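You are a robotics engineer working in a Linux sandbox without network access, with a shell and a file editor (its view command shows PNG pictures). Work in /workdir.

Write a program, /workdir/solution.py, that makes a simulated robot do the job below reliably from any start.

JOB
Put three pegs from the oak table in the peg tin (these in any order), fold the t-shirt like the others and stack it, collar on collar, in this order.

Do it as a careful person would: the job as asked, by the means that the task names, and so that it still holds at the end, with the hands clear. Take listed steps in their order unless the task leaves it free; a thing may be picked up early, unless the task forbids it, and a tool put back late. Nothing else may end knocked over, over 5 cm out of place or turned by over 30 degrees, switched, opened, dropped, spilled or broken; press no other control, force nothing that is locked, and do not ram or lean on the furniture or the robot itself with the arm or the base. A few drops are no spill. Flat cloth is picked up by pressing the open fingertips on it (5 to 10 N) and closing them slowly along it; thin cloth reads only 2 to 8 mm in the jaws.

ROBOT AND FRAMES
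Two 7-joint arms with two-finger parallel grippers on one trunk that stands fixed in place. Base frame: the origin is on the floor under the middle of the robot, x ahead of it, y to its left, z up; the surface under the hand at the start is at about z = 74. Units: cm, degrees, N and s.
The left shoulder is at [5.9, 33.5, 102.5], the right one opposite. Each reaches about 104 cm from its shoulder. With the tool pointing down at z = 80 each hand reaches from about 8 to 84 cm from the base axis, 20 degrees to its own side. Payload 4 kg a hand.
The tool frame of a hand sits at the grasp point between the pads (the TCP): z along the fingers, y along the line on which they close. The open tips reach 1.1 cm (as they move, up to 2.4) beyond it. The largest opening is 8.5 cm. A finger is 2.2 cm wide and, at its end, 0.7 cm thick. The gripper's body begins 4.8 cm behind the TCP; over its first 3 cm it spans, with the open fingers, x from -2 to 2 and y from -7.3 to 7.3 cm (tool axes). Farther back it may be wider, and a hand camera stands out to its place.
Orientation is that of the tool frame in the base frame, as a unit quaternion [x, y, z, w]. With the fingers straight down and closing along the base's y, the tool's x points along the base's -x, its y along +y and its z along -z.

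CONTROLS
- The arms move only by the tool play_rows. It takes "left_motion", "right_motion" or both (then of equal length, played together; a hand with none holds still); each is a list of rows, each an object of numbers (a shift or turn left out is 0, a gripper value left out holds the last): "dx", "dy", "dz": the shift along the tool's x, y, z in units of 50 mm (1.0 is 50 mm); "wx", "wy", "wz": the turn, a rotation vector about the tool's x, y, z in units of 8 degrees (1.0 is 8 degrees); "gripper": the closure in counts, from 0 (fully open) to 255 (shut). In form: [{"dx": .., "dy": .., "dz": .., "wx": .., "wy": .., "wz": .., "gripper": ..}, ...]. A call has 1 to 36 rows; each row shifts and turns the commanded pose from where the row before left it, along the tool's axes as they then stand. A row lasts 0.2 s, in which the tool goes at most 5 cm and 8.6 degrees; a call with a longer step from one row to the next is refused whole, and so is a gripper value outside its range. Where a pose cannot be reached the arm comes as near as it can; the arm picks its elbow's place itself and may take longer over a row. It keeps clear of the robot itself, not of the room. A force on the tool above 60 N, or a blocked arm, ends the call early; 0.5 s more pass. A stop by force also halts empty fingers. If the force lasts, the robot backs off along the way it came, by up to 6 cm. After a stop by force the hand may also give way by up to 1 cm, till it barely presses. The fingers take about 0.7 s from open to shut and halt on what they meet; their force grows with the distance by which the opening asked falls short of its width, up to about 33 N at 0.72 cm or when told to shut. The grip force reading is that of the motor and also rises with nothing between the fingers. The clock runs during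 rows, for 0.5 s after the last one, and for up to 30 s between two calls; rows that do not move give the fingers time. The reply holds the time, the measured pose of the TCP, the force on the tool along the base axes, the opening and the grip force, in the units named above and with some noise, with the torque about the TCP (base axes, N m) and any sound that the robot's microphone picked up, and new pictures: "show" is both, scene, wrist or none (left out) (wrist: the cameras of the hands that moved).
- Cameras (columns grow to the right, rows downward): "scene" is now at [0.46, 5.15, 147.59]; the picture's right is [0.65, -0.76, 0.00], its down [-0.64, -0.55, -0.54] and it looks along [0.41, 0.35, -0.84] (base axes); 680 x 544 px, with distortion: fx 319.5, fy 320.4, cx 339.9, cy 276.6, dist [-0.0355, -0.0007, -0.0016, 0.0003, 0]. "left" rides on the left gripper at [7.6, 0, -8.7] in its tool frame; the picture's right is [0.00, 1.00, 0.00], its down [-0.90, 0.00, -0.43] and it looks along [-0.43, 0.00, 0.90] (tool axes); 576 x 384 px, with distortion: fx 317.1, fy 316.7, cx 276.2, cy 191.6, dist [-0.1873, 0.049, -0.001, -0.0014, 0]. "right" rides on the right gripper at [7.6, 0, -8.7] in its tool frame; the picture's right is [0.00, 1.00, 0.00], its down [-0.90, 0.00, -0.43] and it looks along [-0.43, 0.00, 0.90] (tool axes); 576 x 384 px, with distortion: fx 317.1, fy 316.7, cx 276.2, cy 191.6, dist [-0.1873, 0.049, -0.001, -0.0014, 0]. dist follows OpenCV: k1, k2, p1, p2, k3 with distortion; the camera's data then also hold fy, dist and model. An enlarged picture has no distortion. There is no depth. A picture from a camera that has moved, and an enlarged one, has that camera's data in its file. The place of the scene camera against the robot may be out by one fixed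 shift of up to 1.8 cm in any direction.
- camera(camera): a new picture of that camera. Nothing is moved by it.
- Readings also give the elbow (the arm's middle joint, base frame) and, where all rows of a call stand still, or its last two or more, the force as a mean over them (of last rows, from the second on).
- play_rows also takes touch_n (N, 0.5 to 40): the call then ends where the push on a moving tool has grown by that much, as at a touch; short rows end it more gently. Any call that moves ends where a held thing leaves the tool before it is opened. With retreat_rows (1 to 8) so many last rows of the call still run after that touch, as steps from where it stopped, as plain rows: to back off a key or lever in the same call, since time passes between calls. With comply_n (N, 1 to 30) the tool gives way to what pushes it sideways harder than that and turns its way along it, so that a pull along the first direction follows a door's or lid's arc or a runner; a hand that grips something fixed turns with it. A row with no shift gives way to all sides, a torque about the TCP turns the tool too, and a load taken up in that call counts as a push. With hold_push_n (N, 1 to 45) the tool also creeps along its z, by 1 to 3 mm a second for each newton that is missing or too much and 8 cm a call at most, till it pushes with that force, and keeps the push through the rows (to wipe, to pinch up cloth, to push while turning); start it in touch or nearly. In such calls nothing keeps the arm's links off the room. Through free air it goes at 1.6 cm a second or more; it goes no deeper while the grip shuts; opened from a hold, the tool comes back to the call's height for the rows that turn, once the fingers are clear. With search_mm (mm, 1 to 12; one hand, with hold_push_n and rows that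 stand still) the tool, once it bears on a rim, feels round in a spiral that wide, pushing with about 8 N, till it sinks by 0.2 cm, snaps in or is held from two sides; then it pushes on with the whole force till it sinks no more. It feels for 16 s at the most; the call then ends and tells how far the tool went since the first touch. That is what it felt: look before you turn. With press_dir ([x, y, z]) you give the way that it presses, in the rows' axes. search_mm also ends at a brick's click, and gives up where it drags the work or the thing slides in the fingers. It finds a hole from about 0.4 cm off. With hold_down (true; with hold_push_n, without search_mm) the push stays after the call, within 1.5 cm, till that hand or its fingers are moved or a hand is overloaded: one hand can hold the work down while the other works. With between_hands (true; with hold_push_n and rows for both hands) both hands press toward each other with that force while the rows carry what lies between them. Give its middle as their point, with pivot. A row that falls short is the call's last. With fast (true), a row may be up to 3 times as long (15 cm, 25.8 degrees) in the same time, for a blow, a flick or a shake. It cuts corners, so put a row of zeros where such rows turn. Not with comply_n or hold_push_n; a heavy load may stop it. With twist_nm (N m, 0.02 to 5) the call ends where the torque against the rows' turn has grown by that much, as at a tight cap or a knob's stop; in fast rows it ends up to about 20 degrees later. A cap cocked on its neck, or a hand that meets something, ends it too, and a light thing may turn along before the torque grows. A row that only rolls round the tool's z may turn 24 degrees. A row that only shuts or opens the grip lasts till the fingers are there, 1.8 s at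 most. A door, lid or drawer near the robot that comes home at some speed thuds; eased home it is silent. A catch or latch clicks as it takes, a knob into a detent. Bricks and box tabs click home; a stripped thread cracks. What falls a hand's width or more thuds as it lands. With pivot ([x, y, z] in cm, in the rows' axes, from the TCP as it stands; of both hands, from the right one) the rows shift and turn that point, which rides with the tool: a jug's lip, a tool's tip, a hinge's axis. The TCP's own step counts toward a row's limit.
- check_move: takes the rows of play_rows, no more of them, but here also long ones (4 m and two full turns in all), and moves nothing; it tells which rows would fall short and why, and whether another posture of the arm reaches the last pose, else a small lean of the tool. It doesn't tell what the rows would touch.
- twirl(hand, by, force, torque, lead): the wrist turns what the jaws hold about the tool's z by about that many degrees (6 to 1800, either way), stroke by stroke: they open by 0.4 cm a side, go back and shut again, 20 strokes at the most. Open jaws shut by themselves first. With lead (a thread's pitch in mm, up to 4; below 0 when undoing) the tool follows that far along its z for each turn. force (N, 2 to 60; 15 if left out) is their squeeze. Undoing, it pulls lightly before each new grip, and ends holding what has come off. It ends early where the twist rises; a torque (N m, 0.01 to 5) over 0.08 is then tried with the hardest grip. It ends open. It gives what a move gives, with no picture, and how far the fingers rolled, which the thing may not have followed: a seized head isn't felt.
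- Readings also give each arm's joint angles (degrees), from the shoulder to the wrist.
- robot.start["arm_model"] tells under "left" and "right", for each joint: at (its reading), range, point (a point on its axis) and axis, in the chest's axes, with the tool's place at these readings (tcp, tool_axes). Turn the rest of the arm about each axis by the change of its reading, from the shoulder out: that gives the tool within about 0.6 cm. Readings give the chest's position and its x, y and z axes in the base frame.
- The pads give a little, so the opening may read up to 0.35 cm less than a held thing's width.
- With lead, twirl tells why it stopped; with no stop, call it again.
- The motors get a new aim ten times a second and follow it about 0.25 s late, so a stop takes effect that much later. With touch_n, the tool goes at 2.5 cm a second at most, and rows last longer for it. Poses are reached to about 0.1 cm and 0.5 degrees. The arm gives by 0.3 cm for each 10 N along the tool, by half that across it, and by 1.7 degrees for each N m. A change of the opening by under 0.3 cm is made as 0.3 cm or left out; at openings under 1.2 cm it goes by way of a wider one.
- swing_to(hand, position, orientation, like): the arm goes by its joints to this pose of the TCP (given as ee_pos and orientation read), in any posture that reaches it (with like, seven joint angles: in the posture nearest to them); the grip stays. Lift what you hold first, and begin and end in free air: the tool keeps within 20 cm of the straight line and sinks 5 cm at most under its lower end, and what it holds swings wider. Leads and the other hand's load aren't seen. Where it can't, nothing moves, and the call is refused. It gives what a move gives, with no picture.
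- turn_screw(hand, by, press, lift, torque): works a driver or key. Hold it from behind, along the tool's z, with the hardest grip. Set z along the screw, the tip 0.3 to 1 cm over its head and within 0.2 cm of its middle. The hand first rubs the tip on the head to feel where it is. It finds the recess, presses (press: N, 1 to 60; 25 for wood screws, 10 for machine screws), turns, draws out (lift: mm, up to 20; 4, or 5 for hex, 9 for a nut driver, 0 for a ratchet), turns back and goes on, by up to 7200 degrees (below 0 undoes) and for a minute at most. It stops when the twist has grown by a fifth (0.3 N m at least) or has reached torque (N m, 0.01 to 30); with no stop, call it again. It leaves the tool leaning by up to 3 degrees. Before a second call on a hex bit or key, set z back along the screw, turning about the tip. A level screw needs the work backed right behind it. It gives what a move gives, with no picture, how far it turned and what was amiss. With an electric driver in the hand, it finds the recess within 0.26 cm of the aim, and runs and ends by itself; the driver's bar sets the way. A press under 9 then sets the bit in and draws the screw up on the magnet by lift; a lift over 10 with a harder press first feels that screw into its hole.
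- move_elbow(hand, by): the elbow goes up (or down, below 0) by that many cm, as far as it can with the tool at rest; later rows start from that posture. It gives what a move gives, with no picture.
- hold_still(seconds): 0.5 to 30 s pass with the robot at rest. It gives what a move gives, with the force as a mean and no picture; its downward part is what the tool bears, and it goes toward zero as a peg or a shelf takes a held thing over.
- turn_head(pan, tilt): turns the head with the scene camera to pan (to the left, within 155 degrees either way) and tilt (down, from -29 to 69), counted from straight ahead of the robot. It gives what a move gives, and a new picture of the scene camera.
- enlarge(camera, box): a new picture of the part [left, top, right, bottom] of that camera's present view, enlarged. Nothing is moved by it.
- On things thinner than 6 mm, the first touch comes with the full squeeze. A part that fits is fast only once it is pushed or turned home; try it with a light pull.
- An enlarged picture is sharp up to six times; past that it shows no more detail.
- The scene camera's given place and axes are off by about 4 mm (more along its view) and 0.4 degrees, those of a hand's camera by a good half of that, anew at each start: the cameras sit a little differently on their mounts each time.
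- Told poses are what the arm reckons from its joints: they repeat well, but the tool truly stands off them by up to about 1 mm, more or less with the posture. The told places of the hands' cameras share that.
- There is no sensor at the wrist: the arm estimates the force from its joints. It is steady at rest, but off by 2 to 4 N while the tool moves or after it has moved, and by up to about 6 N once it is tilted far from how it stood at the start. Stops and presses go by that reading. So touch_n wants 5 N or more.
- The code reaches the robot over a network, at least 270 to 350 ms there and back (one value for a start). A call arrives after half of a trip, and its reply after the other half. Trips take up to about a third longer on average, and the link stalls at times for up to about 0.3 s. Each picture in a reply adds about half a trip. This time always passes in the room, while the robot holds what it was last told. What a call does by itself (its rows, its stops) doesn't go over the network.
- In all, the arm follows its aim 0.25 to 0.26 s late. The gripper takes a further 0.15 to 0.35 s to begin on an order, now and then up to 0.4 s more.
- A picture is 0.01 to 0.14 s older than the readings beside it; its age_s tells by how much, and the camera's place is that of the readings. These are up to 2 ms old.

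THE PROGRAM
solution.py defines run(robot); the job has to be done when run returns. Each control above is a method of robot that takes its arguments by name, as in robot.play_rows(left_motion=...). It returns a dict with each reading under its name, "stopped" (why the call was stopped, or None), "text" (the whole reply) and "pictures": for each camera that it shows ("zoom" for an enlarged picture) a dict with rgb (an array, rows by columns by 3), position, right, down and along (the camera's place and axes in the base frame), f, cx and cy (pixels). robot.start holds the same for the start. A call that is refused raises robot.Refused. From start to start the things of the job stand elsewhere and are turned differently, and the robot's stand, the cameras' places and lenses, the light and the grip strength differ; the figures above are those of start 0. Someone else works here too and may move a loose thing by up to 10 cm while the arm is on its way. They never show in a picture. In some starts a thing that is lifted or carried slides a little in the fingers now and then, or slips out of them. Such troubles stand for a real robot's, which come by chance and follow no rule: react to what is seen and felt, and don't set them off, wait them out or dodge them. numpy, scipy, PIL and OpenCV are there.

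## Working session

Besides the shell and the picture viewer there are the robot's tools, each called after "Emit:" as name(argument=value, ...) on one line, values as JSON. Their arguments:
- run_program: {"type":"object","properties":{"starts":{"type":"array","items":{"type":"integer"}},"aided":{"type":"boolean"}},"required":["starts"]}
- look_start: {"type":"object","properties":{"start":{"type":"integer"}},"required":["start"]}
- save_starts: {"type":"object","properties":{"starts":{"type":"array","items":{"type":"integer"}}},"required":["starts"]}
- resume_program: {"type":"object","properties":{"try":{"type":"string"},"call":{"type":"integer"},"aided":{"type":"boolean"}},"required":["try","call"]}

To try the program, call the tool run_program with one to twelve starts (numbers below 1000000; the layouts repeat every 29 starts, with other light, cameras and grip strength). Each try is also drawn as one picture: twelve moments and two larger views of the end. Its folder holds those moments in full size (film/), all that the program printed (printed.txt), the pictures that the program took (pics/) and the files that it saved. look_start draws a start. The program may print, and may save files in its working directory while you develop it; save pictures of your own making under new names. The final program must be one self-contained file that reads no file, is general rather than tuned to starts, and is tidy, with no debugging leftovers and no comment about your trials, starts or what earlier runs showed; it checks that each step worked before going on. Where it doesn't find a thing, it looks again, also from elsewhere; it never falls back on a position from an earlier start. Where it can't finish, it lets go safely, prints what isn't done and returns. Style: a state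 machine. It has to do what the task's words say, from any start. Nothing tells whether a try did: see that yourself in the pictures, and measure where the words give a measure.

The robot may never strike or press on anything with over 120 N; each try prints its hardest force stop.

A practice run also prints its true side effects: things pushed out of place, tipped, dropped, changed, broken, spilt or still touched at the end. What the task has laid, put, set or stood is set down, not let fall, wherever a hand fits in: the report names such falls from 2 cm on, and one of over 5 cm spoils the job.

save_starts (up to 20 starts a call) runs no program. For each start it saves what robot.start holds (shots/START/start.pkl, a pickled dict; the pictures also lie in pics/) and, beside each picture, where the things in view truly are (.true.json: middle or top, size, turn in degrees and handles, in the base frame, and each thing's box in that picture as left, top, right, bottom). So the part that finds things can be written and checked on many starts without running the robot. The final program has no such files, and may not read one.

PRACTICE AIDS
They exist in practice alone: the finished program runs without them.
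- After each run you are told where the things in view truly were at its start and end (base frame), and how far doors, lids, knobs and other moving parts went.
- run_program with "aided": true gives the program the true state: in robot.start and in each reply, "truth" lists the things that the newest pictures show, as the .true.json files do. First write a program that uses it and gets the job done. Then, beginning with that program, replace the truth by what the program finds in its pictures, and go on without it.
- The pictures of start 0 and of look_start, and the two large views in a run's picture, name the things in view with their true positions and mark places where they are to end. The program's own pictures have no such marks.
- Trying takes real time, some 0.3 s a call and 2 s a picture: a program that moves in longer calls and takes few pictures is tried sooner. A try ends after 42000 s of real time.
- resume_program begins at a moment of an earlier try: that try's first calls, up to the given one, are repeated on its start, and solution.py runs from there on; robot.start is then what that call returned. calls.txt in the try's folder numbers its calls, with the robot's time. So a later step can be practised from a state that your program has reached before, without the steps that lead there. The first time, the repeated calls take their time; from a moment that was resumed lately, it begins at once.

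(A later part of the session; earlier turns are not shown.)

```bash
cd /workdir; sed -n 286,400p src/job.py
```

```text
        if count == 3:
            return self.make_way
        self.found_pegs = (outside or self.pegs_below(view, self.tin.centre))[:1]
        if self.found_pegs:
            return self.move_peg
        return self.search_pegs if self.peg_searches < 2 else self.make_way

    def stray(self, pegs):
        """Of the pegs in the tin, the one that lies least like those that were put there."""
        for centre, angle in map(self.slot, range(self.pegs_in)):
            pegs = sorted(pegs, key=lambda peg: length(peg.centre - centre) + abs(wrap(peg.angle - angle, 180)) / 9)[1:]
        return pegs[0]

    def take_from_tin(self, peg, height):
        """Take a peg from the tin's rim or floor, and put it on the table."""
        self.tin_picks += 1
        stop, inside = self.peg_stop(peg), height < TIN_HEIGHT
        hand, pick, put = best_carry({hand: (peg_postures(hand, peg, 5, 28), peg_postures(hand, stop, 40, 50))
                                      for hand in HANDS})
        pick = (leant_from_wall(pick, self.tin) if inside else pick)._replace(tip=pick.tip + height * UP)
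        if self.parked(hand):
            self.park()
        self.move(self.arcs({hand: pick._replace(tip=pick.tip + 15 * UP)}, 2.9 if inside else 4.5), 1.5)
        self.take_peg(hand, pick, 2.2)
        self.move(self.way(hand, pick, put, height))
        self.put_peg(hand, put, 7)

    def search_pegs(self):
        """Look with a hand's camera at the places that the heap, the pile and the tin hide from the head."""
        self.peg_searches += 1
        for thing in [*pieces(self.scene.white, 100), self.scene.tin_mask]:
            for place in sorted(PLAN[thing], key=length)[-1:]:
                self.found_pegs = self.pegs_below(self.wrist_view(self.look_down(place, 22, 8)), place)[:1]
                if self.found_pegs:
                    self.peg_searches -= 1
                    return self.move_peg
        return self.move_peg

    # ---- the tin

    def free_peg(self, peg, *others):
        """Slide the tin away from a peg that lies too near it for the fingers."""
        goals = self.scene.tin_places()
        gaps = sample(from_tin(self.tin), peg.centre + self.tin.centre - goals)
        self.slide_tin(goals, (8 - gaps).clip(0) + length(goals - self.tin.centre) / 10, [peg, *others])

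    def make_way(self):
        """If the tin leaves too little room to spread the shirt, slide it aside."""
        self.look()
        spot = blocked_spot(self.scene.top, self.pile, self.tin)
        if spot is None or self.slides >= 6:
            return self.unfold
        goals = self.scene.tin_places()
        self.slide_tin(goals, (52 - length(goals - spot)).clip(0) / 4 + length(goals - self.tin.centre) / 50)
        return self.make_way

    def return_tin(self):
        if self.tin_home is None:
            return None
        self.look()
        if length(self.tin.centre - self.tin_home.centre) < 2:
            self.tin_home = None
        elif self.slides < 11:
            self.slide_tin(self.tin_home.centre[None], np.zeros(1))
            return self.return_tin
        return None

    def slide_tin(self, goals, costs, pegs=()):
        """Take the tin by a wall and slide it to the best of some places."""
        self.slides += 1
        boxes = [rectangle(*self.pile, FOLDED_SIZE), *(rectangle(*peg, (PEG_LENGTH, PEG_WIDTH)) for peg in pegs)]
        things = np.any([self.scene.cloth(), *map(filled, boxes)], axis=0)
        hand, (grip, *_) = plan_slide(self.scene.top, things, self.tin, goals, costs)
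        self.move(self.arcs({hand: grip._replace(tip=grip.tip + 13 * UP)}, 3.6), 1.5)
        self.move([{hand: grip._replace(tip=above(self.tin.centre, 9))}])
        self.note_tin(tin_below(self.wrist_view(hand), self.tin))
        _, (grip, *way) = plan_slide(self.scene.top, things, self.tin, goals, costs, [hand])
        self.move([{hand: grip._replace(tip=grip.tip + rise * UP)} for rise in (6, 3)])
        if self.move([{hand: grip}], 0.2, touch_n=8):
            raise Trouble("a finger came down on the tin")
        self.tin_home = self.tin_home or self.tin
        self.tin = self.tin._replace(centre=self.tin.centre + (way[-1].tip - grip.tip)[:2])
        try:
            self.grip([hand], 0)
            self.move([{hand: posture} for posture in way], 0.4)
        finally:
            self.grip([hand], 3)
        self.move([{hand: self.posture(hand)._replace(tip=self.tip(hand) + 6 * UP)}])

    # ---- handling cloth

    def pinch(self, grip, thickness, opening=PINCH_OPENING, least=TWO_LAYERS, tries=2):
        """Take the cloth at a grip's places. A hand whose jaws then read less than `least` tries again."""
        self.pinches += 1
        self.move(self.arcs({hand: p._replace(tip=p.tip + 15 * UP) for hand, p in grip.postures.items()}, opening), 1.5)
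        self.move([raised(grip.postures, 6), raised(grip.postures, thickness)])
        weak = grip.postures
        for attempt in range(tries):
            self.press(weak, opening)
            self.shut(weak, opening, attempt > 0)
            weak = {hand: posture for hand, posture in weak.items() if self.opening(hand) < least}
            if not weak:
                self.holding, self.misses, self.last_lay = tuple(grip.postures), 0, None
                return
            self.move([{hand: p._replace(opening=opening) for hand, p in raised(weak, rise).items()}
                       for rise in (0.3, 0.5, 0.7, 0.9, thickness)])
        self.let_go(tuple(grip.postures))
        self.misses += 1
        raise Trouble("a pinch took too little cloth")

    def press(self, postures, opening):
        """Press the open fingertips on the cloth."""
        free = {hand: self.now[hand + "_contact_force"][2] for hand in postures}
        self.move([raised(postures, -shortfall(opening))], 0.15)
        for _ in range(3):
```

```bash
cd /workdir; cat src/scene.py
```

```text
# ---------------------------------------------------------------- the table and the rigid things on it

TABLE_SIZE = np.array([72.0, 100.0])
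FOLDED_SIZE = np.array([24.4, 21.4])
# The pile has rounded edges: the box that it seems to be from the side, and its outline from above.
PILE_SIZE, PILE_HEIGHT = np.array([23.0, 20.6]), 3.7
STACK_HEIGHT = 6.6  # with the shirt on it
PILE_OUTLINE = np.array([[-11.4, 3], [-11, 7], [-9, 9.8], [-6, 10], [-2, 10.2], [2, 10.3], [6, 10.5], [8, 10.5],
                         [11.2, 7], [11.1, 0], [10.6, -7], [8, -10.1], [6, -10.2], [2, -10.3], [-2, -10.2],
                         [-6, -9.8], [-9, -9.3], [-11.3, -7], [-11.7, -3]])
TIN_SIZE, TIN_HEIGHT, TIN_FLOOR = np.array([15.0, 10.0]), 4.5, 0.4
PEG_LENGTH, PEG_WIDTH = 9.7, 1.6
Place = namedtuple("Place", "centre angle")


def blueness(picture):
    return np.log((picture[..., 2] + 3) / (picture[..., 0] + 3))


def find_table(view):
    """The middle of the table-sized rectangle that is paler than the room beyond each of its sides, as oak is."""
    plan, cells = view.plan(0), (TABLE_SIZE / CELL).astype(int)
    seen, pale = plan.sum(axis=-1) > 0, np.log(plan + 3) @ [-2.0, 1.0, 1.0]
    pale -= np.median(pale[seen & (length(PLAN - [60, 0]) < 35)])
    wood = depth(seen & (pale < 0.8)) > 2
    score = 2 * ndimage.uniform_filter(seen * np.clip(1 + pale / 0.3, 0, 1), cells, mode="constant")
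    for axis, way in product((0, 1), (-1, 1)):
        steps = ndimage.gaussian_filter(pale, np.roll([3, 12], axis), order=np.roll([1, 0], axis)) / 0.008
        edges = way * steps / (1 + abs(steps)) * wood
        lines = ndimage.uniform_filter1d(edges, cells[1 - axis], 1 - axis, mode="constant")
        lines = ndimage.gaussian_filter1d(ndimage.maximum_filter1d(lines, 9, axis), 4, axis)
        score = score + ndimage.shift(lines, np.roll([way * cells[axis] // 2, 0], axis), order=0)
    return PLAN[np.unravel_index(np.argmax(score * (abs(PLAN[..., 0] - 65) < 20)), score.shape)]


def box_outline(view, centre, angle, size, height):
    """Places along the outline of a box as the camera sees it against the table."""
    corners = rectangle(centre, angle, size)
    points = []
    for start, end in zip(corners, np.roll(corners, -1, axis=0)):
        edge = start + (end - start) * np.linspace(0.2, 0.8, 7)[:, None]
        side_shows = dot(across(start - end), view.position[:2] - start) > 0
        points.append(view.behind(above(edge, 0 if side_shows else height)))
    return np.concatenate(points)


def fit_box(view, mask, size, height, guesses):
    """The place of a box that best explains a mask, and the mean miss of its outline."""
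    field = depth(mask)
    fits = [fit(field, lambda x: box_outline(view, x[:2], x[2], size, height), np.append(*guess)) for guess in guesses]
    numbers, miss = min(fits, key=lambda result: result[1])
    return Place(numbers[:2], numbers[2]), miss


def turned_guesses(view, mask, height):
    middle = PLAN[mask].mean(axis=0)
    middle += (view.position[:2] - middle) * height / 2 / (view.position[2] - TABLE)
    return [Place(middle, angle) for angle in range(0, 180, 30)]


def from_tin(tin):
    """How far each place is from the tin."""
    return -depth(filled(rectangle(*tin, TIN_SIZE)))


def tin_below(view, expected):
    """The tin's place in a hand's picture, found by the end of its rim that the fingers do not hide; else None."""
    plan = view.plan(TIN_HEIGHT)
    blue = opened((blueness(plan) > 0.47) & (plan[..., 2] > 20) & (length(PLAN - expected.centre) < 19), 0.2)
    parts = pieces(closed(blue, 5), 25)
    if not parts:
        return None
    hull = convex(PLAN[parts[0]])
    angle = expected.angle + 180 * (dot(heading(expected.angle), view.axes[1, :2]) > 0)
    end, side = [[0.5, aside] for aside in (0.1, 0.2, 0.3)], [[along, 0.5] for along in np.linspace(0, 0.38, 6)]
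    rim = both_sides(end + side) * TIN_SIZE
    middle = PLAN[hull].mean(axis=0)
    middle += (dot(PLAN[hull] - middle, heading(angle)).max() - TIN_SIZE[0] / 2) * heading(angle)
    numbers, miss = fit(depth(hull), lambda x: placed(rim, x[:2], x[2]), np.append(middle, angle))
    return Place(numbers[:2], numbers[2]) if miss < 0.8 else None


def wood_by_tin(view, tin, height):
    """What is as brown as the table round the tin, seen at a height."""
    blue = blueness(view.plan(height))
    return blue < np.percentile(blue[abs(from_tin(tin) - 2) < 1], 35) + 0.6


def peg_on_rim(view, tin):
    """Where a peg hides the rim, and the bearing across the rim there, in a picture from straight above the tin."""
    rim = outline(opened(from_tin(tin) < -0.3, 1))
    normals = unit(sample(slopes(from_tin(tin), 4), rim))
    crossings = rim + np.linspace(-0.7, 0.7, 9)[:, None, None] * normals
    hidden = np.flatnonzero(sample(wood_by_tin(view, tin, TIN_HEIGHT), crossings).all(axis=0))
    if len(hidden) < 2:
        return None
    middle = hidden[len(hidden) // 2]
    return Place(rim[middle] - 0.5 * normals[middle], bearing(normals[middle]))


def pegs_in_tin(view, tin):
    """The pegs on the tin's floor, in a picture from straight above it. The wood's area tells how many there are."""
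    wood = wood_by_tin(view, tin, PEG_WIDTH) & (from_tin(tin) < -0.5)
    *offsets, angles = grid(np.arange(-4, 4.1, 0.5), np.arange(-4, 4.1, 0.25), np.arange(0.0, 180, 5))
    centres = placed(np.stack(offsets, axis=-1), *tin)
    bars = placed(np.stack(grid(np.linspace(-4.6, 4.6, 13), [-0.5, 0, 0.5]), axis=-1), centres, angles)
    pegs, left = [], closed(wood, 0.3)
    for _ in range(min(round(wood.sum() * CELL ** 2 / PEG_LENGTH / PEG_WIDTH), 3)):
        best = sample(left, bars).mean(axis=-1).argmax()
        pegs.append(Place(centres[best], angles[best]))
        left &= ~filled(rectangle(*pegs[-1], (PEG_LENGTH + 1, PEG_WIDTH + 0.4)))
    return pegs


def find_pegs(view, bare, clear):
    """The pegs on the bare table, the clearest first. A peg is a bar lighter than the wood on both its sides."""
    plan = view.plan(PEG_WIDTH / 2)
    light = np.log(plan[..., :2].mean(axis=-1) + 3)
    shade = ndimage.grey_closing(light, 4)
    blue = blueness(plan)
    bare = bare & (depth(plan.sum(axis=-1) > 0) > 1)
    if not bare.any():
        return []
    wood = bare & (blue < np.median(blue[bare]) + 0.4) & (shade > np.median(shade[bare]) - 0.5)
    ground = ndimage.gaussian_filter(shade * wood, 16) / (ndimage.gaussian_filter(1.0 * wood, 16) + 1e-6)
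    relief = np.minimum(shade - ndimage.grey_opening(light, 4), 0.5)
    glow = np.float32((np.clip(shade - ground, -0.03, 0.4) + 0.6 * relief) * wood)
    cells = np.stack(np.meshgrid(*[np.arange(-28, 29) * CELL] * 2, indexing="ij"), axis=-1)
    angles, scores = np.arange(0.0, 180, 5), []
    for angle in angles:
        along, aside = dot(cells, heading(angle)), dot(cells, heading(angle + 90))
        bar, flank = abs(aside) < 0.55, (abs(along) < 5) & (abs(abs(aside) - 2) < 0.7)
        parts = [bar & (abs(along - middle) < 1.6) for middle in (-3.2, 0, 3.2)]
        parts += [flank & (aside < 0), flank & (aside > 0), bar & (abs(abs(along) - 6) < 0.8)]
        means = np.array([cv2.filter2D(glow, -1, np.float32(part / part.sum())) for part in parts])
        scores.append((means[:3].min(axis=0) + means[:3].mean(axis=0)) / 2 - means[3:].max(axis=0))
    best, turn = np.max(scores, axis=0), np.argmax(scores, axis=0)
    peaks = np.argwhere((best == ndimage.maximum_filter(best, 21)) & (best > clear))
    return [Place(PLAN[cell], angles[turn[cell]]) for cell in sorted(map(tuple, peaks), key=lambda cell: -best[cell])]


def first_stripe(view, pile):
    """The middle line of the stacked shirt's first stripe, in the pile's frame.

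    It is the best unbroken way across the shirt through places that are dark with nothing dark toward the collar.
    """
    along, aside = np.arange(4, -12, -0.1), np.arange(-7, 7.1, 0.25)
    places = placed(np.stack(np.meshgrid(along, aside), axis=-1), *pile)
    dark = ndimage.gaussian_filter(-np.log(smooth_sample(view.plan(STACK_HEIGHT)[..., 0], places) + 3), (1, 2))
    dark -= ndimage.grey_opening(dark, (1, 25))
    dark = np.sqrt(dark / dark.max())
    scores = dark - np.maximum.accumulate(np.pad(dark, ((0, 0), (14, 0)))[:, :-14], axis=1)
    jumps = 0.4 * abs(along - along[:, None])
    for row in range(1, len(scores)):
        scores[row] += (scores[row - 1] - jumps).max(axis=1)
    way = [scores[-1].argmax()]
    for row in scores[-2::-1]:
        way.append((row - jumps[way[-1]]).argmax())
    return np.stack([ndimage.gaussian_filter1d(along[way[::-1]], 1), aside], axis=-1)


def waviness(view, pile):
    """How high the waves in the stacked shirt are, from how far a slanted view shows its first stripe bent."""
    stripe, ray = first_stripe(view, pile), above(pile.centre, STACK_HEIGHT) - view.position
    start, end, _ = straight(stripe)
    slant = max(abs(dot(ray[:2], heading(pile.angle)) / ray[2]), 0.6)
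    return np.ptp(dot(stripe, unit(across(end - start)))) / slant


def fingertip_ray(view, tip, axes):
    """The way in which an enlarged picture shows the ends of a hand's shut fingers against the wood."""
    brown = ndimage.gaussian_filter(view.rgb @ [1.0, 0.0, -1.0], 1.5)
    pixels = np.stack(np.meshgrid(np.arange(brown.shape[1]), np.arange(brown.shape[0])), axis=-1)
    expected = view.pixels(tip)
    near = length(pixels - expected) < 5 * view.focal[0] / length(tip - view.position)
    labels, count = ndimage.label(ndimage.binary_opening(near & (brown < 0.33 * np.median(brown[near])), iterations=3))
    if count == 0:
        raise Trouble("the fingers are not in the picture")
    finger = pixels[labels == 1 + np.bincount(labels.ravel())[1:].argmax()]
    ways = heading(bearing(expected - view.pixels(tip - axes.apply(UP))) + np.array([-35, 35]))
    corners = view.pixels(tip + axes.apply(with_z(rectangle(np.zeros(2), 0.0, (1.4, 1.4)), 0.0)))
    return view.ray(expected + np.linalg.solve(ways, (finger @ ways.T).max(axis=0) - (corners @ ways.T).max(axis=0)))


class Scene:
    """What one picture shows on the table. Colour tells wood, white cloth and the blue tin apart."""

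    def __init__(self, view, table):
        self.view, self.plan = view, view.plan(0)
        self.top = filled(rectangle(table, 0.0, TABLE_SIZE))
        light = self.plan.mean(axis=-1)
        blue = blueness(self.plan)
        inner = (depth(self.top) > 3) & (light > 0)
        wood = inner & (blue < np.percentile(blue[inner], 25) + 0.3)
        self.blue = np.where((depth(self.top) > -3.5) & (light > 8), blue - np.median(blue[wood]), 0)
        self.light = light / np.median(light[wood])
        self.tin_mask = self.find_tin_mask()
        white = (self.blue > 0.43) & (self.light > 0.22) & (depth(self.tin_mask) < -0.8)
        self.white = opened(ndimage.binary_fill_holes(closed(opened(white, 0.2), 0.4)), 0.4)

    def find_tin_mask(self):
        hulls = [convex(outline(piece)) for piece in pieces(closed((self.blue > 1.15) & (self.light < 0.9), 0.4), 15)]
        fits = [hull for hull in hulls if 130 < hull.sum() * CELL ** 2 < 330]
        return max(fits, key=lambda hull: self.blue[hull].mean(), default=np.zeros_like(self.top))

    def tin(self):
        if not self.tin_mask.any():
            return None
        guesses = turned_guesses(self.view, self.tin_mask, TIN_HEIGHT)
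        place, miss = fit_box(self.view, self.tin_mask, TIN_SIZE, TIN_HEIGHT, guesses)
        return place if miss < 0.8 else None

    def pile(self, last=None):
        """The pile's place; its angle is the way to the collar, the end without stripes."""
        found = []
        for piece in pieces(self.white, 400):
            guesses = turned_guesses(self.view, piece, PILE_HEIGHT) + [last] * (last is not None)
            place, miss = fit_box(self.view, piece, PILE_SIZE, PILE_HEIGHT, guesses)
            to_collar = self.away_from_stripes(place) if miss < 0.8 else np.zeros(2)
            if length(to_collar) > 4:
                angle = place.angle + 90 * np.rint(wrap(bearing(to_collar) - place.angle) / 90)
                found.append(fit_box(self.view, piece, PILE_SIZE, PILE_HEIGHT, [Place(place.centre, wrap(angle))]))
        return min(found, key=lambda result: result[1])[0] if found else None

    def on_pile(self, places, lower=0.0):
        """Where places on the pile's top are seen against the table."""
        return self.view.behind(above(places, PILE_HEIGHT - lower))

    def away_from_stripes(self, pile):
        """The way from the bluest and darkest part of a pile's top to its middle."""
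        top = filled(self.on_pile(rectangle(*pile, PILE_SIZE - 2)))
        striped = self.blue[top] - 0.3 * np.log(self.light[top] + 0.05)
        return self.on_pile(pile.centre) - np.median(PLAN[top][striped >= np.percentile(striped, 90)], axis=0)

    def cloth_on(self, place):
        """The piece of white cloth that covers a place's middle; else None."""
        return next((piece for piece in pieces(self.white, 300) if sample(piece, self.on_pile(place.centre))), None)

    def pile_below(self, expected):
        """The pile's place in a picture from straight above it; else None."""
        piece = self.cloth_on(expected)
        if piece is None:
            return None
        middle = expected.centre + PLAN[piece].mean(axis=0) - self.on_pile(expected.centre)
        numbers, miss = fit(depth(piece), lambda x: self.on_pile(placed(PILE_OUTLINE, x[:2], x[2]), 0.5),
                            np.append(middle, expected.angle))
        return Place(numbers[:2], numbers[2]) if miss < 0.6 and abs(numbers[2] - expected.angle) < 20 else None

    def overhangs(self, pile):
        """How far the cloth on the pile stands out past each of its four edges, in a picture from straight above it."""
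        piece = self.cloth_on(pile)
        if piece is None:
            raise Trouble("the pile is not under the hand")
        eye, piece = self.view.position, opened(piece & (self.blue > 0.7 * np.median(self.blue[piece])), 0.7)
        edge = eye[:2] + (outline(piece) - eye[:2]) * (1 - (PILE_HEIGHT + 1) / (eye[2] - TABLE))
        edge = placed(edge - pile.centre, np.zeros(2), -pile.angle)
        return np.array([edge.max(axis=0), -edge.min(axis=0)]) - FOLDED_SIZE / 2

    def lower_half_showing(self, pile):
        """How far in from the stacked shirt's sides the stripes of its lower half show beside the plain chest."""
        piece, band = self.cloth_on(pile), rectangle(pile.centre + 3.5 * heading(pile.angle), pile.angle, (7, 30))
        chest = piece & filled(self.on_pile(band))
        stripes = (self.blue > np.median(self.blue[chest]) + 0.1) & (self.light < 0.8 * np.median(self.light[chest]))
        return depth(piece)[ndimage.binary_opening(chest & stripes, np.ones((2, 2)))].max(initial=0)

    def covered(self, place, size, height):
        corners = rectangle(*place, size)
        return convex(np.concatenate([corners, self.view.behind(above(corners, height))]))

    def cloth(self):
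        return np.any([np.zeros_like(self.top), *pieces(self.white, 60)], axis=0)

    def tin_places(self):
        return PLAN[::6, ::6][depth(self.top)[::6, ::6] > 5]

    def bare(self, tin_margin=1.0):
        """The part of the table that is neither cloth nor tin."""
        return (depth(self.top) > 0.7) & (depth(self.cloth()) < -1.0) & (depth(self.tin_mask) < -tin_margin)
```

```bash
cd /workdir; cat src/plan.py; cat dev/under.py
```

```text
# ---------------------------------------------------------------- choosing hands, postures and places

OUT_OF_REACH = 4.0  # a pair of postures that costs more than this cannot be taken
ONE_HAND, BOTH_HANDS = [(hand,) for hand in HANDS], [HANDS, HANDS[::-1]]
PEG_LEANS = np.arange(-15.0, 50, 5)
STACK_SPAN = 9.8  # between the pinches on the strip's half line; the farther apart, the more its hanging ends widen
PINCH_OPENING, WIDE_OPENING, RELEASE_OPENING = 4.0, 7.0, 3.0  # a pinch draws up a ridge of half its opening
# Places all over the pattern, and all over the strip between its side folds.
PATTERN = np.concatenate([PLAN[::18, ::18][FLAT[::18, ::18] > 0] - PATTERN_AT, both_sides(HALF_OUTLINE)])
STRIP = np.stack(grid(np.linspace(0, SHIRT_LENGTH - 2, 10), np.linspace(-0.5, 0.5, 5) * FOLD_WIDTH), axis=-1)

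# Pinching postures by hand, and the line between them: its middle, its bearing toward the first hand, its length.
# A steady grip does not roll the hands, which would draw pleats in the cloth.
Grip = namedtuple("Grip", "postures middle angle span steady", defaults=(False,))
# The line's middle, bearing and height at each stop of its way; `back` is the bearing in which the cloth trails.
Lay = namedtuple("Lay", "cost grip stops back")
# What each place on the table costs: for cloth that must lie flat, a corner that could snag, other cloth, and a hand.
Room = namedtuple("Room", "flat corners loose hands")


def peg_postures(hand, place, slant, steepest):
    """For each of PEG_LEANS, the easiest posture with the jaws across a peg at this place, give or take `slant`."""
    slants, flips = grid(np.linspace(-1, 1, 7), np.array([0.0, 180.0]))
    tip, out = above(place.centre, 0.3)[..., None, :], outward(hand, place.centre)[..., None, None]
    yaws = out + wrap(np.asarray(place.angle)[..., None, None] + flips + slants * slant - out)
    pointings = aim(yaws, PEG_LEANS[:, None])
    costs = sum(effort(hand, tip[..., None, :] + rise * UP, pointings, yaws) for rise in (0, 7)) / 2
    return cheapest(tip, pointings, yaws, costs + 0.7 * slants ** 2 + over(abs(PEG_LEANS[:, None]), 0, steepest))


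def peg_carries(start, end, steepest):
    """By hand, the postures that pick a peg up and that put it down. The same lean at both keeps it level."""
    return {hand: (peg_postures(hand, start, 40, 50), peg_postures(hand, end, 0, steepest)) for hand in HANDS}


def carry_cost(carries):
    return np.min([pick.cost + put.cost for pick, put in carries.values()], axis=(0, -1))


def best_carry(carries):
    hand = min(carries, key=lambda name: carry_cost({name: carries[name]}))
    lean = np.argmin(sum(posture.cost for posture in carries[hand]))
    return hand, *(Posture(posture.tip[0], posture.pointing[lean], posture.yaw[lean]) for posture in carries[hand])


def leant_from_wall(pick, tin):
    """A posture in the tin, with the hand leant away from the nearer long wall."""
    aside = heading(tin.angle + 90)
    offset = np.clip(dot(pick.tip[:2] - tin.centre, aside), -3, 3)
    return pick._replace(pointing=unit(pick.pointing + with_z(0.11 * offset * aside, 0.0)))


def peg_way(hand, start, end, bare, heights):
    """Stations that carry a peg low and, where there is room, over bare wood, so that a slip does no harm.

    `bare` tells how far each place is from the cloth and the table's edges; `heights` how high the peg must be there.
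    """
    first, last, shares = start.tip[:2], end.tip[:2], np.linspace(0, 1, 17)[:, None, None]
    vias = np.concatenate([PLAN[::16, ::16][bare[::16, ::16] > 3], [(first + last) / 2]])
    ways = np.concatenate([first + (vias - first) * shares[:-1], vias + (last - vias) * shares])
    steps, yaws = length(np.diff(ways, axis=0)), np.linspace(start.yaw, end.yaw, len(ways))
    risks = np.clip(8 - sample(bare, ways), 0, 12) / 2 + 3 * np.maximum(40 - length(ways - SHOULDER[hand][:2]), 0) / 10
    way = ways[:, (steps * (1 + risks[1:])).sum(axis=0).argmin()]
    tips = above(way, ndimage.maximum_filter1d(sample(heights, way), 7))
    lean = np.degrees(np.arcsin(roll(end.pointing, end.yaw)))
    postures = [hold_posture(hand, tip, yaw, wish=aim(yaw, lean)) for tip, yaw in zip(tips[:-1:4], yaws[:-1:4])]
    return [{hand: posture} for posture in [*postures, end._replace(tip=tips[-1])]]


def distances(top, pile, tin):
    """How far each place is from the table's edge, the pile and the tin."""
    return depth(top), -depth(filled(rectangle(*pile, PILE_SIZE + 2))), from_tin(tin)


def blocked_spot(top, pile, tin):
    """The best spot to spread the shirt on, if the tin takes room from it that is needed; else None."""
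    edge, to_pile, to_tin = distances(top, pile, tin)
    radii = np.min([edge, to_pile, *(110 - length(PLAN - SHOULDER[hand][:2]) for hand in HANDS)], axis=0)
    if np.minimum(radii, to_tin).max() > min(26.5, radii.max() - 2):
        return None
    return PLAN[np.unravel_index(radii.argmax(), radii.shape)]


def plan_slide(top, things, tin, goals, costs, hands=HANDS):
    """The hand and its postures on a long wall that slide the tin to the best goal, in a bow round other things."""
    to_things = -depth(things)
    index, bows = grid(np.arange(len(goals)), np.arange(-8.0, 9, 4))
    shifts, shares = goals[index] - tin.centre, np.linspace(0, 1, 21)[:, None, None]
    ways = shares * shifts + np.sin(np.pi * shares) * bows[:, None] * across(unit(shifts))
    floor = placed(np.stack(grid(*[np.linspace(-0.5, 0.5, 5)] * 2), axis=-1) * TIN_SIZE, *tin)
    gaps = sample(np.minimum(to_things, depth(top) + 1.5), ways[..., None, :] + floor).min(axis=-1).clip(max=3)
    pinched = np.minimum(gaps[0], gaps[-1]) - gaps.min(axis=0)
    costs, options = costs[index] + 10 * pinched + 3 * (gaps[0] - gaps[-1]).clip(0) + abs(bows) / 20, []
    for hand, wall, flip, lean in product(hands, (0.5, -0.5), (0, 180), (-15, 0, 15, 30)):
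        tip = above(tin.centre + wall * TIN_SIZE[1] * heading(tin.angle + 90), TIN_HEIGHT - 1.8)
        yaw = outward(hand, tip) + wrap(tin.angle + flip - outward(hand, tip))
        tips, pointing = tip + with_z(ways, 0.1 * shares[..., 0]), aim(yaw, lean)
        totals = costs + effort(hand, tips[::10], pointing, yaw).sum(axis=0) + (lean / 40) ** 2
        totals += (4 - sample(to_things, tips).min(axis=0)).clip(0)
        options.append((totals.min(), hand, [Posture(place, pointing, yaw) for place in tips[::2, totals.argmin()]]))
    cost, *best = min(options, key=lambda option: option[0])
    if cost > 15:
        raise Trouble("there is no clear way for the tin")
    return best


def make_room(top, pile, tin):
    edge, to_pile, to_tin = distances(top, pile, tin)
    return Room(over(-edge, -5, -1.5) + over(-to_tin, -6, -2) + over(-to_pile, -6, -1),
                np.interp(np.min([edge, to_tin - 2, to_pile + 2], axis=0), [0, 6], [3, 0]),
                over(-edge, -3, 4) + over(-to_tin, -5, -1) + over(-to_pile, -2, 8),
                over(-edge, -4, -2) + over(-np.minimum(to_pile, to_tin), -7, -4))


def take(order, first, second, skew):
    """The grip of these hands on two places, or of one hand on the first place with the second toward the cloth."""
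    if len(order) == 1:
        angle = bearing(first - second) + 90
        return Grip({order[0]: pinch_posture(order[0], above(first, 0), angle, skew)}, first, angle, 0.0)
    tips, angle = dict(zip(order, (above(first, 0), above(second, 0)))), bearing(first - second)
    postures = {hand: pinch_posture(hand, tips[hand], angle, skew, partner(tips, hand)) for hand in order}
    return Grip(postures, (first + second) / 2, angle, length(first - second))


def grips(first, second, skew, orders=BOTH_HANDS):
    """The grips on two places that are in reach."""
    options = [take(order, first, second, skew) for order in orders]
    return [grip for grip in options if total(grip.postures) < OUT_OF_REACH]


def grip_cost(room, places, skew):
    """The cost of pinching pairs of places."""
    first, second = np.moveaxis(places, -2, 0)
    reach = np.minimum(*(total(take(order, first, second, skew).postures) for order in BOTH_HANDS))
    return np.minimum(reach + sample(room.hands, places).sum(axis=-1), 30)


def line_ends(hands, middle, angle, span, height):
    return {hand: above(middle + way * span / 2 * heading(angle), height) for hand, way in zip(hands, (1, -1))}


def station(grip, middle, angle, height, wish=None):
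    """The hands' postures with their line at a place, bearing and height."""
    tips = line_ends(grip.postures, middle, angle, grip.span, height)
    return {hand: hold_posture(hand, tips[hand], p.yaw + angle - grip.angle, partner(tips, hand), wish,
                               roll(p.pointing, p.yaw) if grip.steady else None)
            for hand, p in grip.postures.items()}


def trailing(back):
    """Fingers that point back at the cloth they draw, so that the pinched edge falls forward when let go."""
    return aim(back, 26)


def best_lay(grip, stops, back, cost):
    """The easiest of several ways, given side by side in the arrays."""
    each = np.zeros(len(cost))
    stops, back = [(middle + each[:, None], angle + each, height) for middle, angle, height in stops], back + each
    for stop in stops[:-2]:
        cost = cost + 0.6 * total(station(grip, *stop))
    cost = cost + total(grip.postures) + total(station(grip, *stops[-1], trailing(back)))
    best = cost.argmin()
    return Lay(cost[best], grip, [(middle[best], angle[best], height) for middle, angle, height in stops], back[best])


def cheapest_plan(plans):
    return min(plans, key=lambda plan: plan.cost, default=None)


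def hung(points, first, second):
    """Places of the pattern as they hang from two of them: down from their line, and along it toward the first."""
    offsets, along = np.asarray(points) - (first + second) / 2, unit(first - second)
    return np.stack([abs(dot(offsets, across(along))) - PINCH_OPENING / 2, dot(offsets, along)], axis=-1)


def laid(middle, angle, back, points):
    """Where hanging places come to lie, once they are drawn out behind the hands' line."""
    points = np.asarray(points)
    down, along = heading(back)[..., None, :], heading(angle)[..., None, :]
    return middle[..., None, :] + points[:, :1] * down + points[:, 1:] * along


def spread(grip, room, cloth, sides, ahead, flat=(), corners=()):
    """Plan to hang the cloth from a grip and to draw it out on the table.

    `cloth`, `flat` and `corners` are hanging places of the room's kinds. `sides` are the sides of the hands' line on
    which the cloth may trail. ahead(lying) is the cost of going on, where lying(places) tells where hanging places end.
    """
    drop, ends = cloth[:, 0].max(), [grip.span / 2, -grip.span / 2]
    shoulders = np.array([SHOULDER[hand][:2] for hand in (list(grip.postures) * 2)[:2]] * 2)
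    hands = list(product((-2, 4), ends))

    def fitting(middle, angle, back):
        kinds = (room.loose, cloth), (room.flat, flat), (room.corners, corners), (room.hands, hands)
        costs = [sample(field, laid(middle, angle, back, points)).max(-1) for field, points in kinds if len(points)]
        return sum(costs) + 0.2 * ((angle - grip.angle) / 90) ** 2

    def best_of(middle, angle, back):
        start = middle + (drop + 4) * heading(back)
        stops = [(grip.middle, grip.angle, 9),
                 (0.55 * grip.middle + 0.45 * start, 0.6 * grip.angle + 0.4 * angle, 0.75 * drop),
                 (start, angle, drop + 3),
                 ((start + middle) / 2, angle, drop / 2 + 1.5),
                 (middle + 4 * heading(back), angle, 3.5),
                 (middle, angle, 1.0)]
        return best_lay(grip, stops, back, fitting(middle, angle, back) + ahead(partial(laid, middle, angle, back)))

    places = PLAN[::16, ::16][room.hands[::16, ::16] < 1]
    index, turn, side = grid(np.arange(len(places)), np.arange(-120.0, 121, 15), sides)
    ways = places[index], grip.angle + turn, grip.angle + turn + 90 * side
    reach = length(laid(*ways, list(product((0, drop + 4), ends))) - shoulders)
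    rough = fitting(*ways) + (over(reach, 70, 98) + over(reach, 40, 20)).mean(axis=-1)
    chosen = np.argsort(rough)[:max((rough < rough.min() + 2.5).sum(), 200)]
    coarse = best_of(*(values[chosen[::len(chosen) // 350 + 1]] for values in ways))
    x, y, turn = grid(*[np.linspace(-1, 1, 5)] * 3)
    middle, angle, _ = coarse.stops[-1]
    return best_of(middle + 3 * np.stack([x, y], axis=-1), angle + 10 * turn, coarse.back + 10 * turn)


def tuck(grip, inward):
    """Plan to lift a fold line till the side beyond it hangs, and to lay the line down again over that side."""
    stops = [(grip.middle + shift * heading(inward), grip.angle, height)
             for shift, height in ((5, 8), (14.5, 16), (8, 9), (2, 3), (-0.5, 1))]
    return best_lay(grip, stops, inward, np.zeros(1))


def stack_grips(middle, collar, pile):
    """The upright grips on a strip's half line, with each camera facing either way; `collar` is the strip's bearing."""
    order = HANDS if dot(heading(pile.angle), pile.centre) > 0 else HANDS[::-1]
    angle = collar + 90
    tips = line_ends(order, middle, angle, STACK_SPAN, 0)
    options = [[pinch_posture(hand, tips[hand], angle, 8, partner(tips, hand), 22, [flip]) for flip in (0.0, 180.0)]
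               for hand in order]
    return [Grip(dict(zip(order, postures)), middle, angle, STACK_SPAN, steady=True) for postures in product(*options)]


def stack_cost(middle, collar, pile):
    """About what it costs to pinch a strip and to turn it to the pile's bearing."""
    turn, costs = wrap(pile.angle - collar), []
    for grip in stack_grips(middle, collar, pile):
        twists = [abs(p.yaw + turn - outward(hand, pile.centre)) for hand, p in grip.postures.items()]
        costs.append(total(grip.postures) + sum(over(twist, 100, 160) for twist in twists))
    return np.minimum(np.min(costs, axis=0) + (turn / 60) ** 2, 30)


def stack(grip, pile):
    """Plan to hang the strip by its half line and to draw it over the pile from the collar's end."""
    angle, back = grip.angle + wrap(pile.angle + 90 - grip.angle), heading(pile.angle)
    end, short = pile.centre - (SHIRT_LENGTH / 4 - WIDE_OPENING / 2 + 0.7) * back, np.arange(0.0, 6)
    run, hang = (24.5 - short)[:, None], PILE_HEIGHT + SHIRT_LENGTH / 2
    stops = [(grip.middle, grip.angle, 14),
             (grip.middle, grip.angle, hang),
             ((grip.middle + end + run * back) / 2, (grip.angle + angle) / 2, hang),
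             (end + run * back, angle, hang - 0.5),
             (end + np.minimum(run, 23) * back, angle, hang - 3),
             (end + 13 * back, angle, PILE_HEIGHT + 12),
             (end + 2.5 * back, angle, PILE_HEIGHT + 3.5),
             (end, angle, PILE_HEIGHT + 1.8)]
    return best_lay(grip, stops, pile.angle, 0.4 * short)


# ---- the ways to hang the shirt, and what each leaves to do

def fan(outline_half):
    """Hanging places all over a shape, given by its half width at some distances down."""
    downs, shares = grid(np.linspace(0, outline_half[-1][0], 11), np.linspace(-1, 1, 9))
    return np.stack([downs, shares * np.interp(downs, *np.transpose(outline_half))], axis=-1)


def plan_cone(grip, room):
    """From one end the shirt hangs as a cone, whose other end is a corner."""
    def ahead(lying):
        return np.mean([grip_cost(room, lying([[0, 0], [48, aside]]), 45) for aside in (-7, 7)], axis=0)

    return spread(grip, room, fan([[0, 4], [18, 11], [38, 16], [50, 13]]), (1, -1), ahead)


def plan_pair(grip, room):
    """Between two ends the shirt hangs as a triangle, or by its sleeves."""
    def ahead(lying):
        return np.mean([grip_cost(room, lying([[0, way * 24], [32, way * 7]]), 45) for way in (1, -1)], axis=0)

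    return spread(grip, room, fan([[0, 27], [14, 24], [28, 20], [38, 12]]), (1, -1), ahead)


def fold_pinches(side):
    """The places of the pattern that are pinched for a side's fold: at the shoulder and at the hem."""
    return np.array([[43.5, side * FOLD_LINE], [2.0, side * FOLD_LINE]])


def collar_bearing(lying, ends):
    hem, collar = np.moveaxis(lying(hung([[0, 0], [SHIRT_LENGTH, 0]], *ends)), -2, 0)
    return bearing(collar - hem)


def plan_edge(grip, room, pile, ends, trail):
    """Between two neighbouring corners, `ends` in the pattern, the shirt hangs flat.

    The side that hung lowest comes to lie smoothest, and is best folded first.
    """
    def ahead(lying):
        folds = [grip_cost(room, lying(hung(fold_pinches(side), *ends)), 25) + 1.5 * (side * ends[:, 1] > 0).all()
                 for side in (1, -1)]
        return np.minimum(*folds) + over(abs(wrap(collar_bearing(lying, ends) - pile.angle)), 30, 150)

    hem_corners = both_sides(HALF_OUTLINE[:1])
    return spread(grip, room, hung(PATTERN, *ends), (trail,), ahead, hung(STRIP, *ends), hung(hem_corners, *ends))


def plan_first_side(grip, room, pile, side):
    """Hung by a fold line and drawn out again, the shirt comes to lie on the side beyond that line."""
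    ends = fold_pinches(side)

    def ahead(lying):
        half = lying(hung([[SHIRT_LENGTH / 2, 0]], *ends))[..., 0, :]
        second_fold = grip_cost(room, lying(hung(fold_pinches(-side), *ends)), 25)
        return second_fold + stack_cost(half, collar_bearing(lying, ends), pile)

    far_corners = HALF_OUTLINE[[0, 3]] * [1, -side]
    return spread(grip, room, hung(PATTERN, *ends), (-side,), ahead, hung(STRIP, *ends), hung(far_corners, *ends))
from load import *
globals().update(build('arms','view','scene'))
import packet
from multiprocessing import Pool
def measure(s,P):
    along,aside=np.arange(-1,8,.25),np.arange(-14,14.1,.25)
    places=s.on_pile(placed(np.stack(np.meshgrid(aside,along)[::-1],-1),*P),-1)
    blue=smooth_sample(s.blue,places);light=smooth_sample(s.light,places);mid=abs(aside)<6
    b=blue-np.median(blue[:,mid]);l=np.log(light/np.median(light[:,mid])+.01)
    m=(b>0.12)&(l<-0.15)
    return m.sum(1).max()*.25,m,b
def one(r):
    v=View(pic(r['after']));v.rgb[240:]=0;P=Place(*r['P']);s=Scene(v,P.centre);w,m=s.lower_half_showing(P),0
    im=packet.top(v,*P,4.7,6,14.5)
    return w,r['d'][-3:],label(im,'%s%s %.2f'%(r['d'][-3:],'*'*r['last'],w)),m
if __name__=='__main__':
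    R=sorted(Pool(4).map(one,pickle.load(open('tmp/stackings.pkl','rb'))),key=lambda r:-r[0])
    print(' '.join('%s:%.2f'%(d,w) for w,d,*_ in R));cv2.imwrite('tmp/a.png',sheet([r[2] for r in R],10))
```

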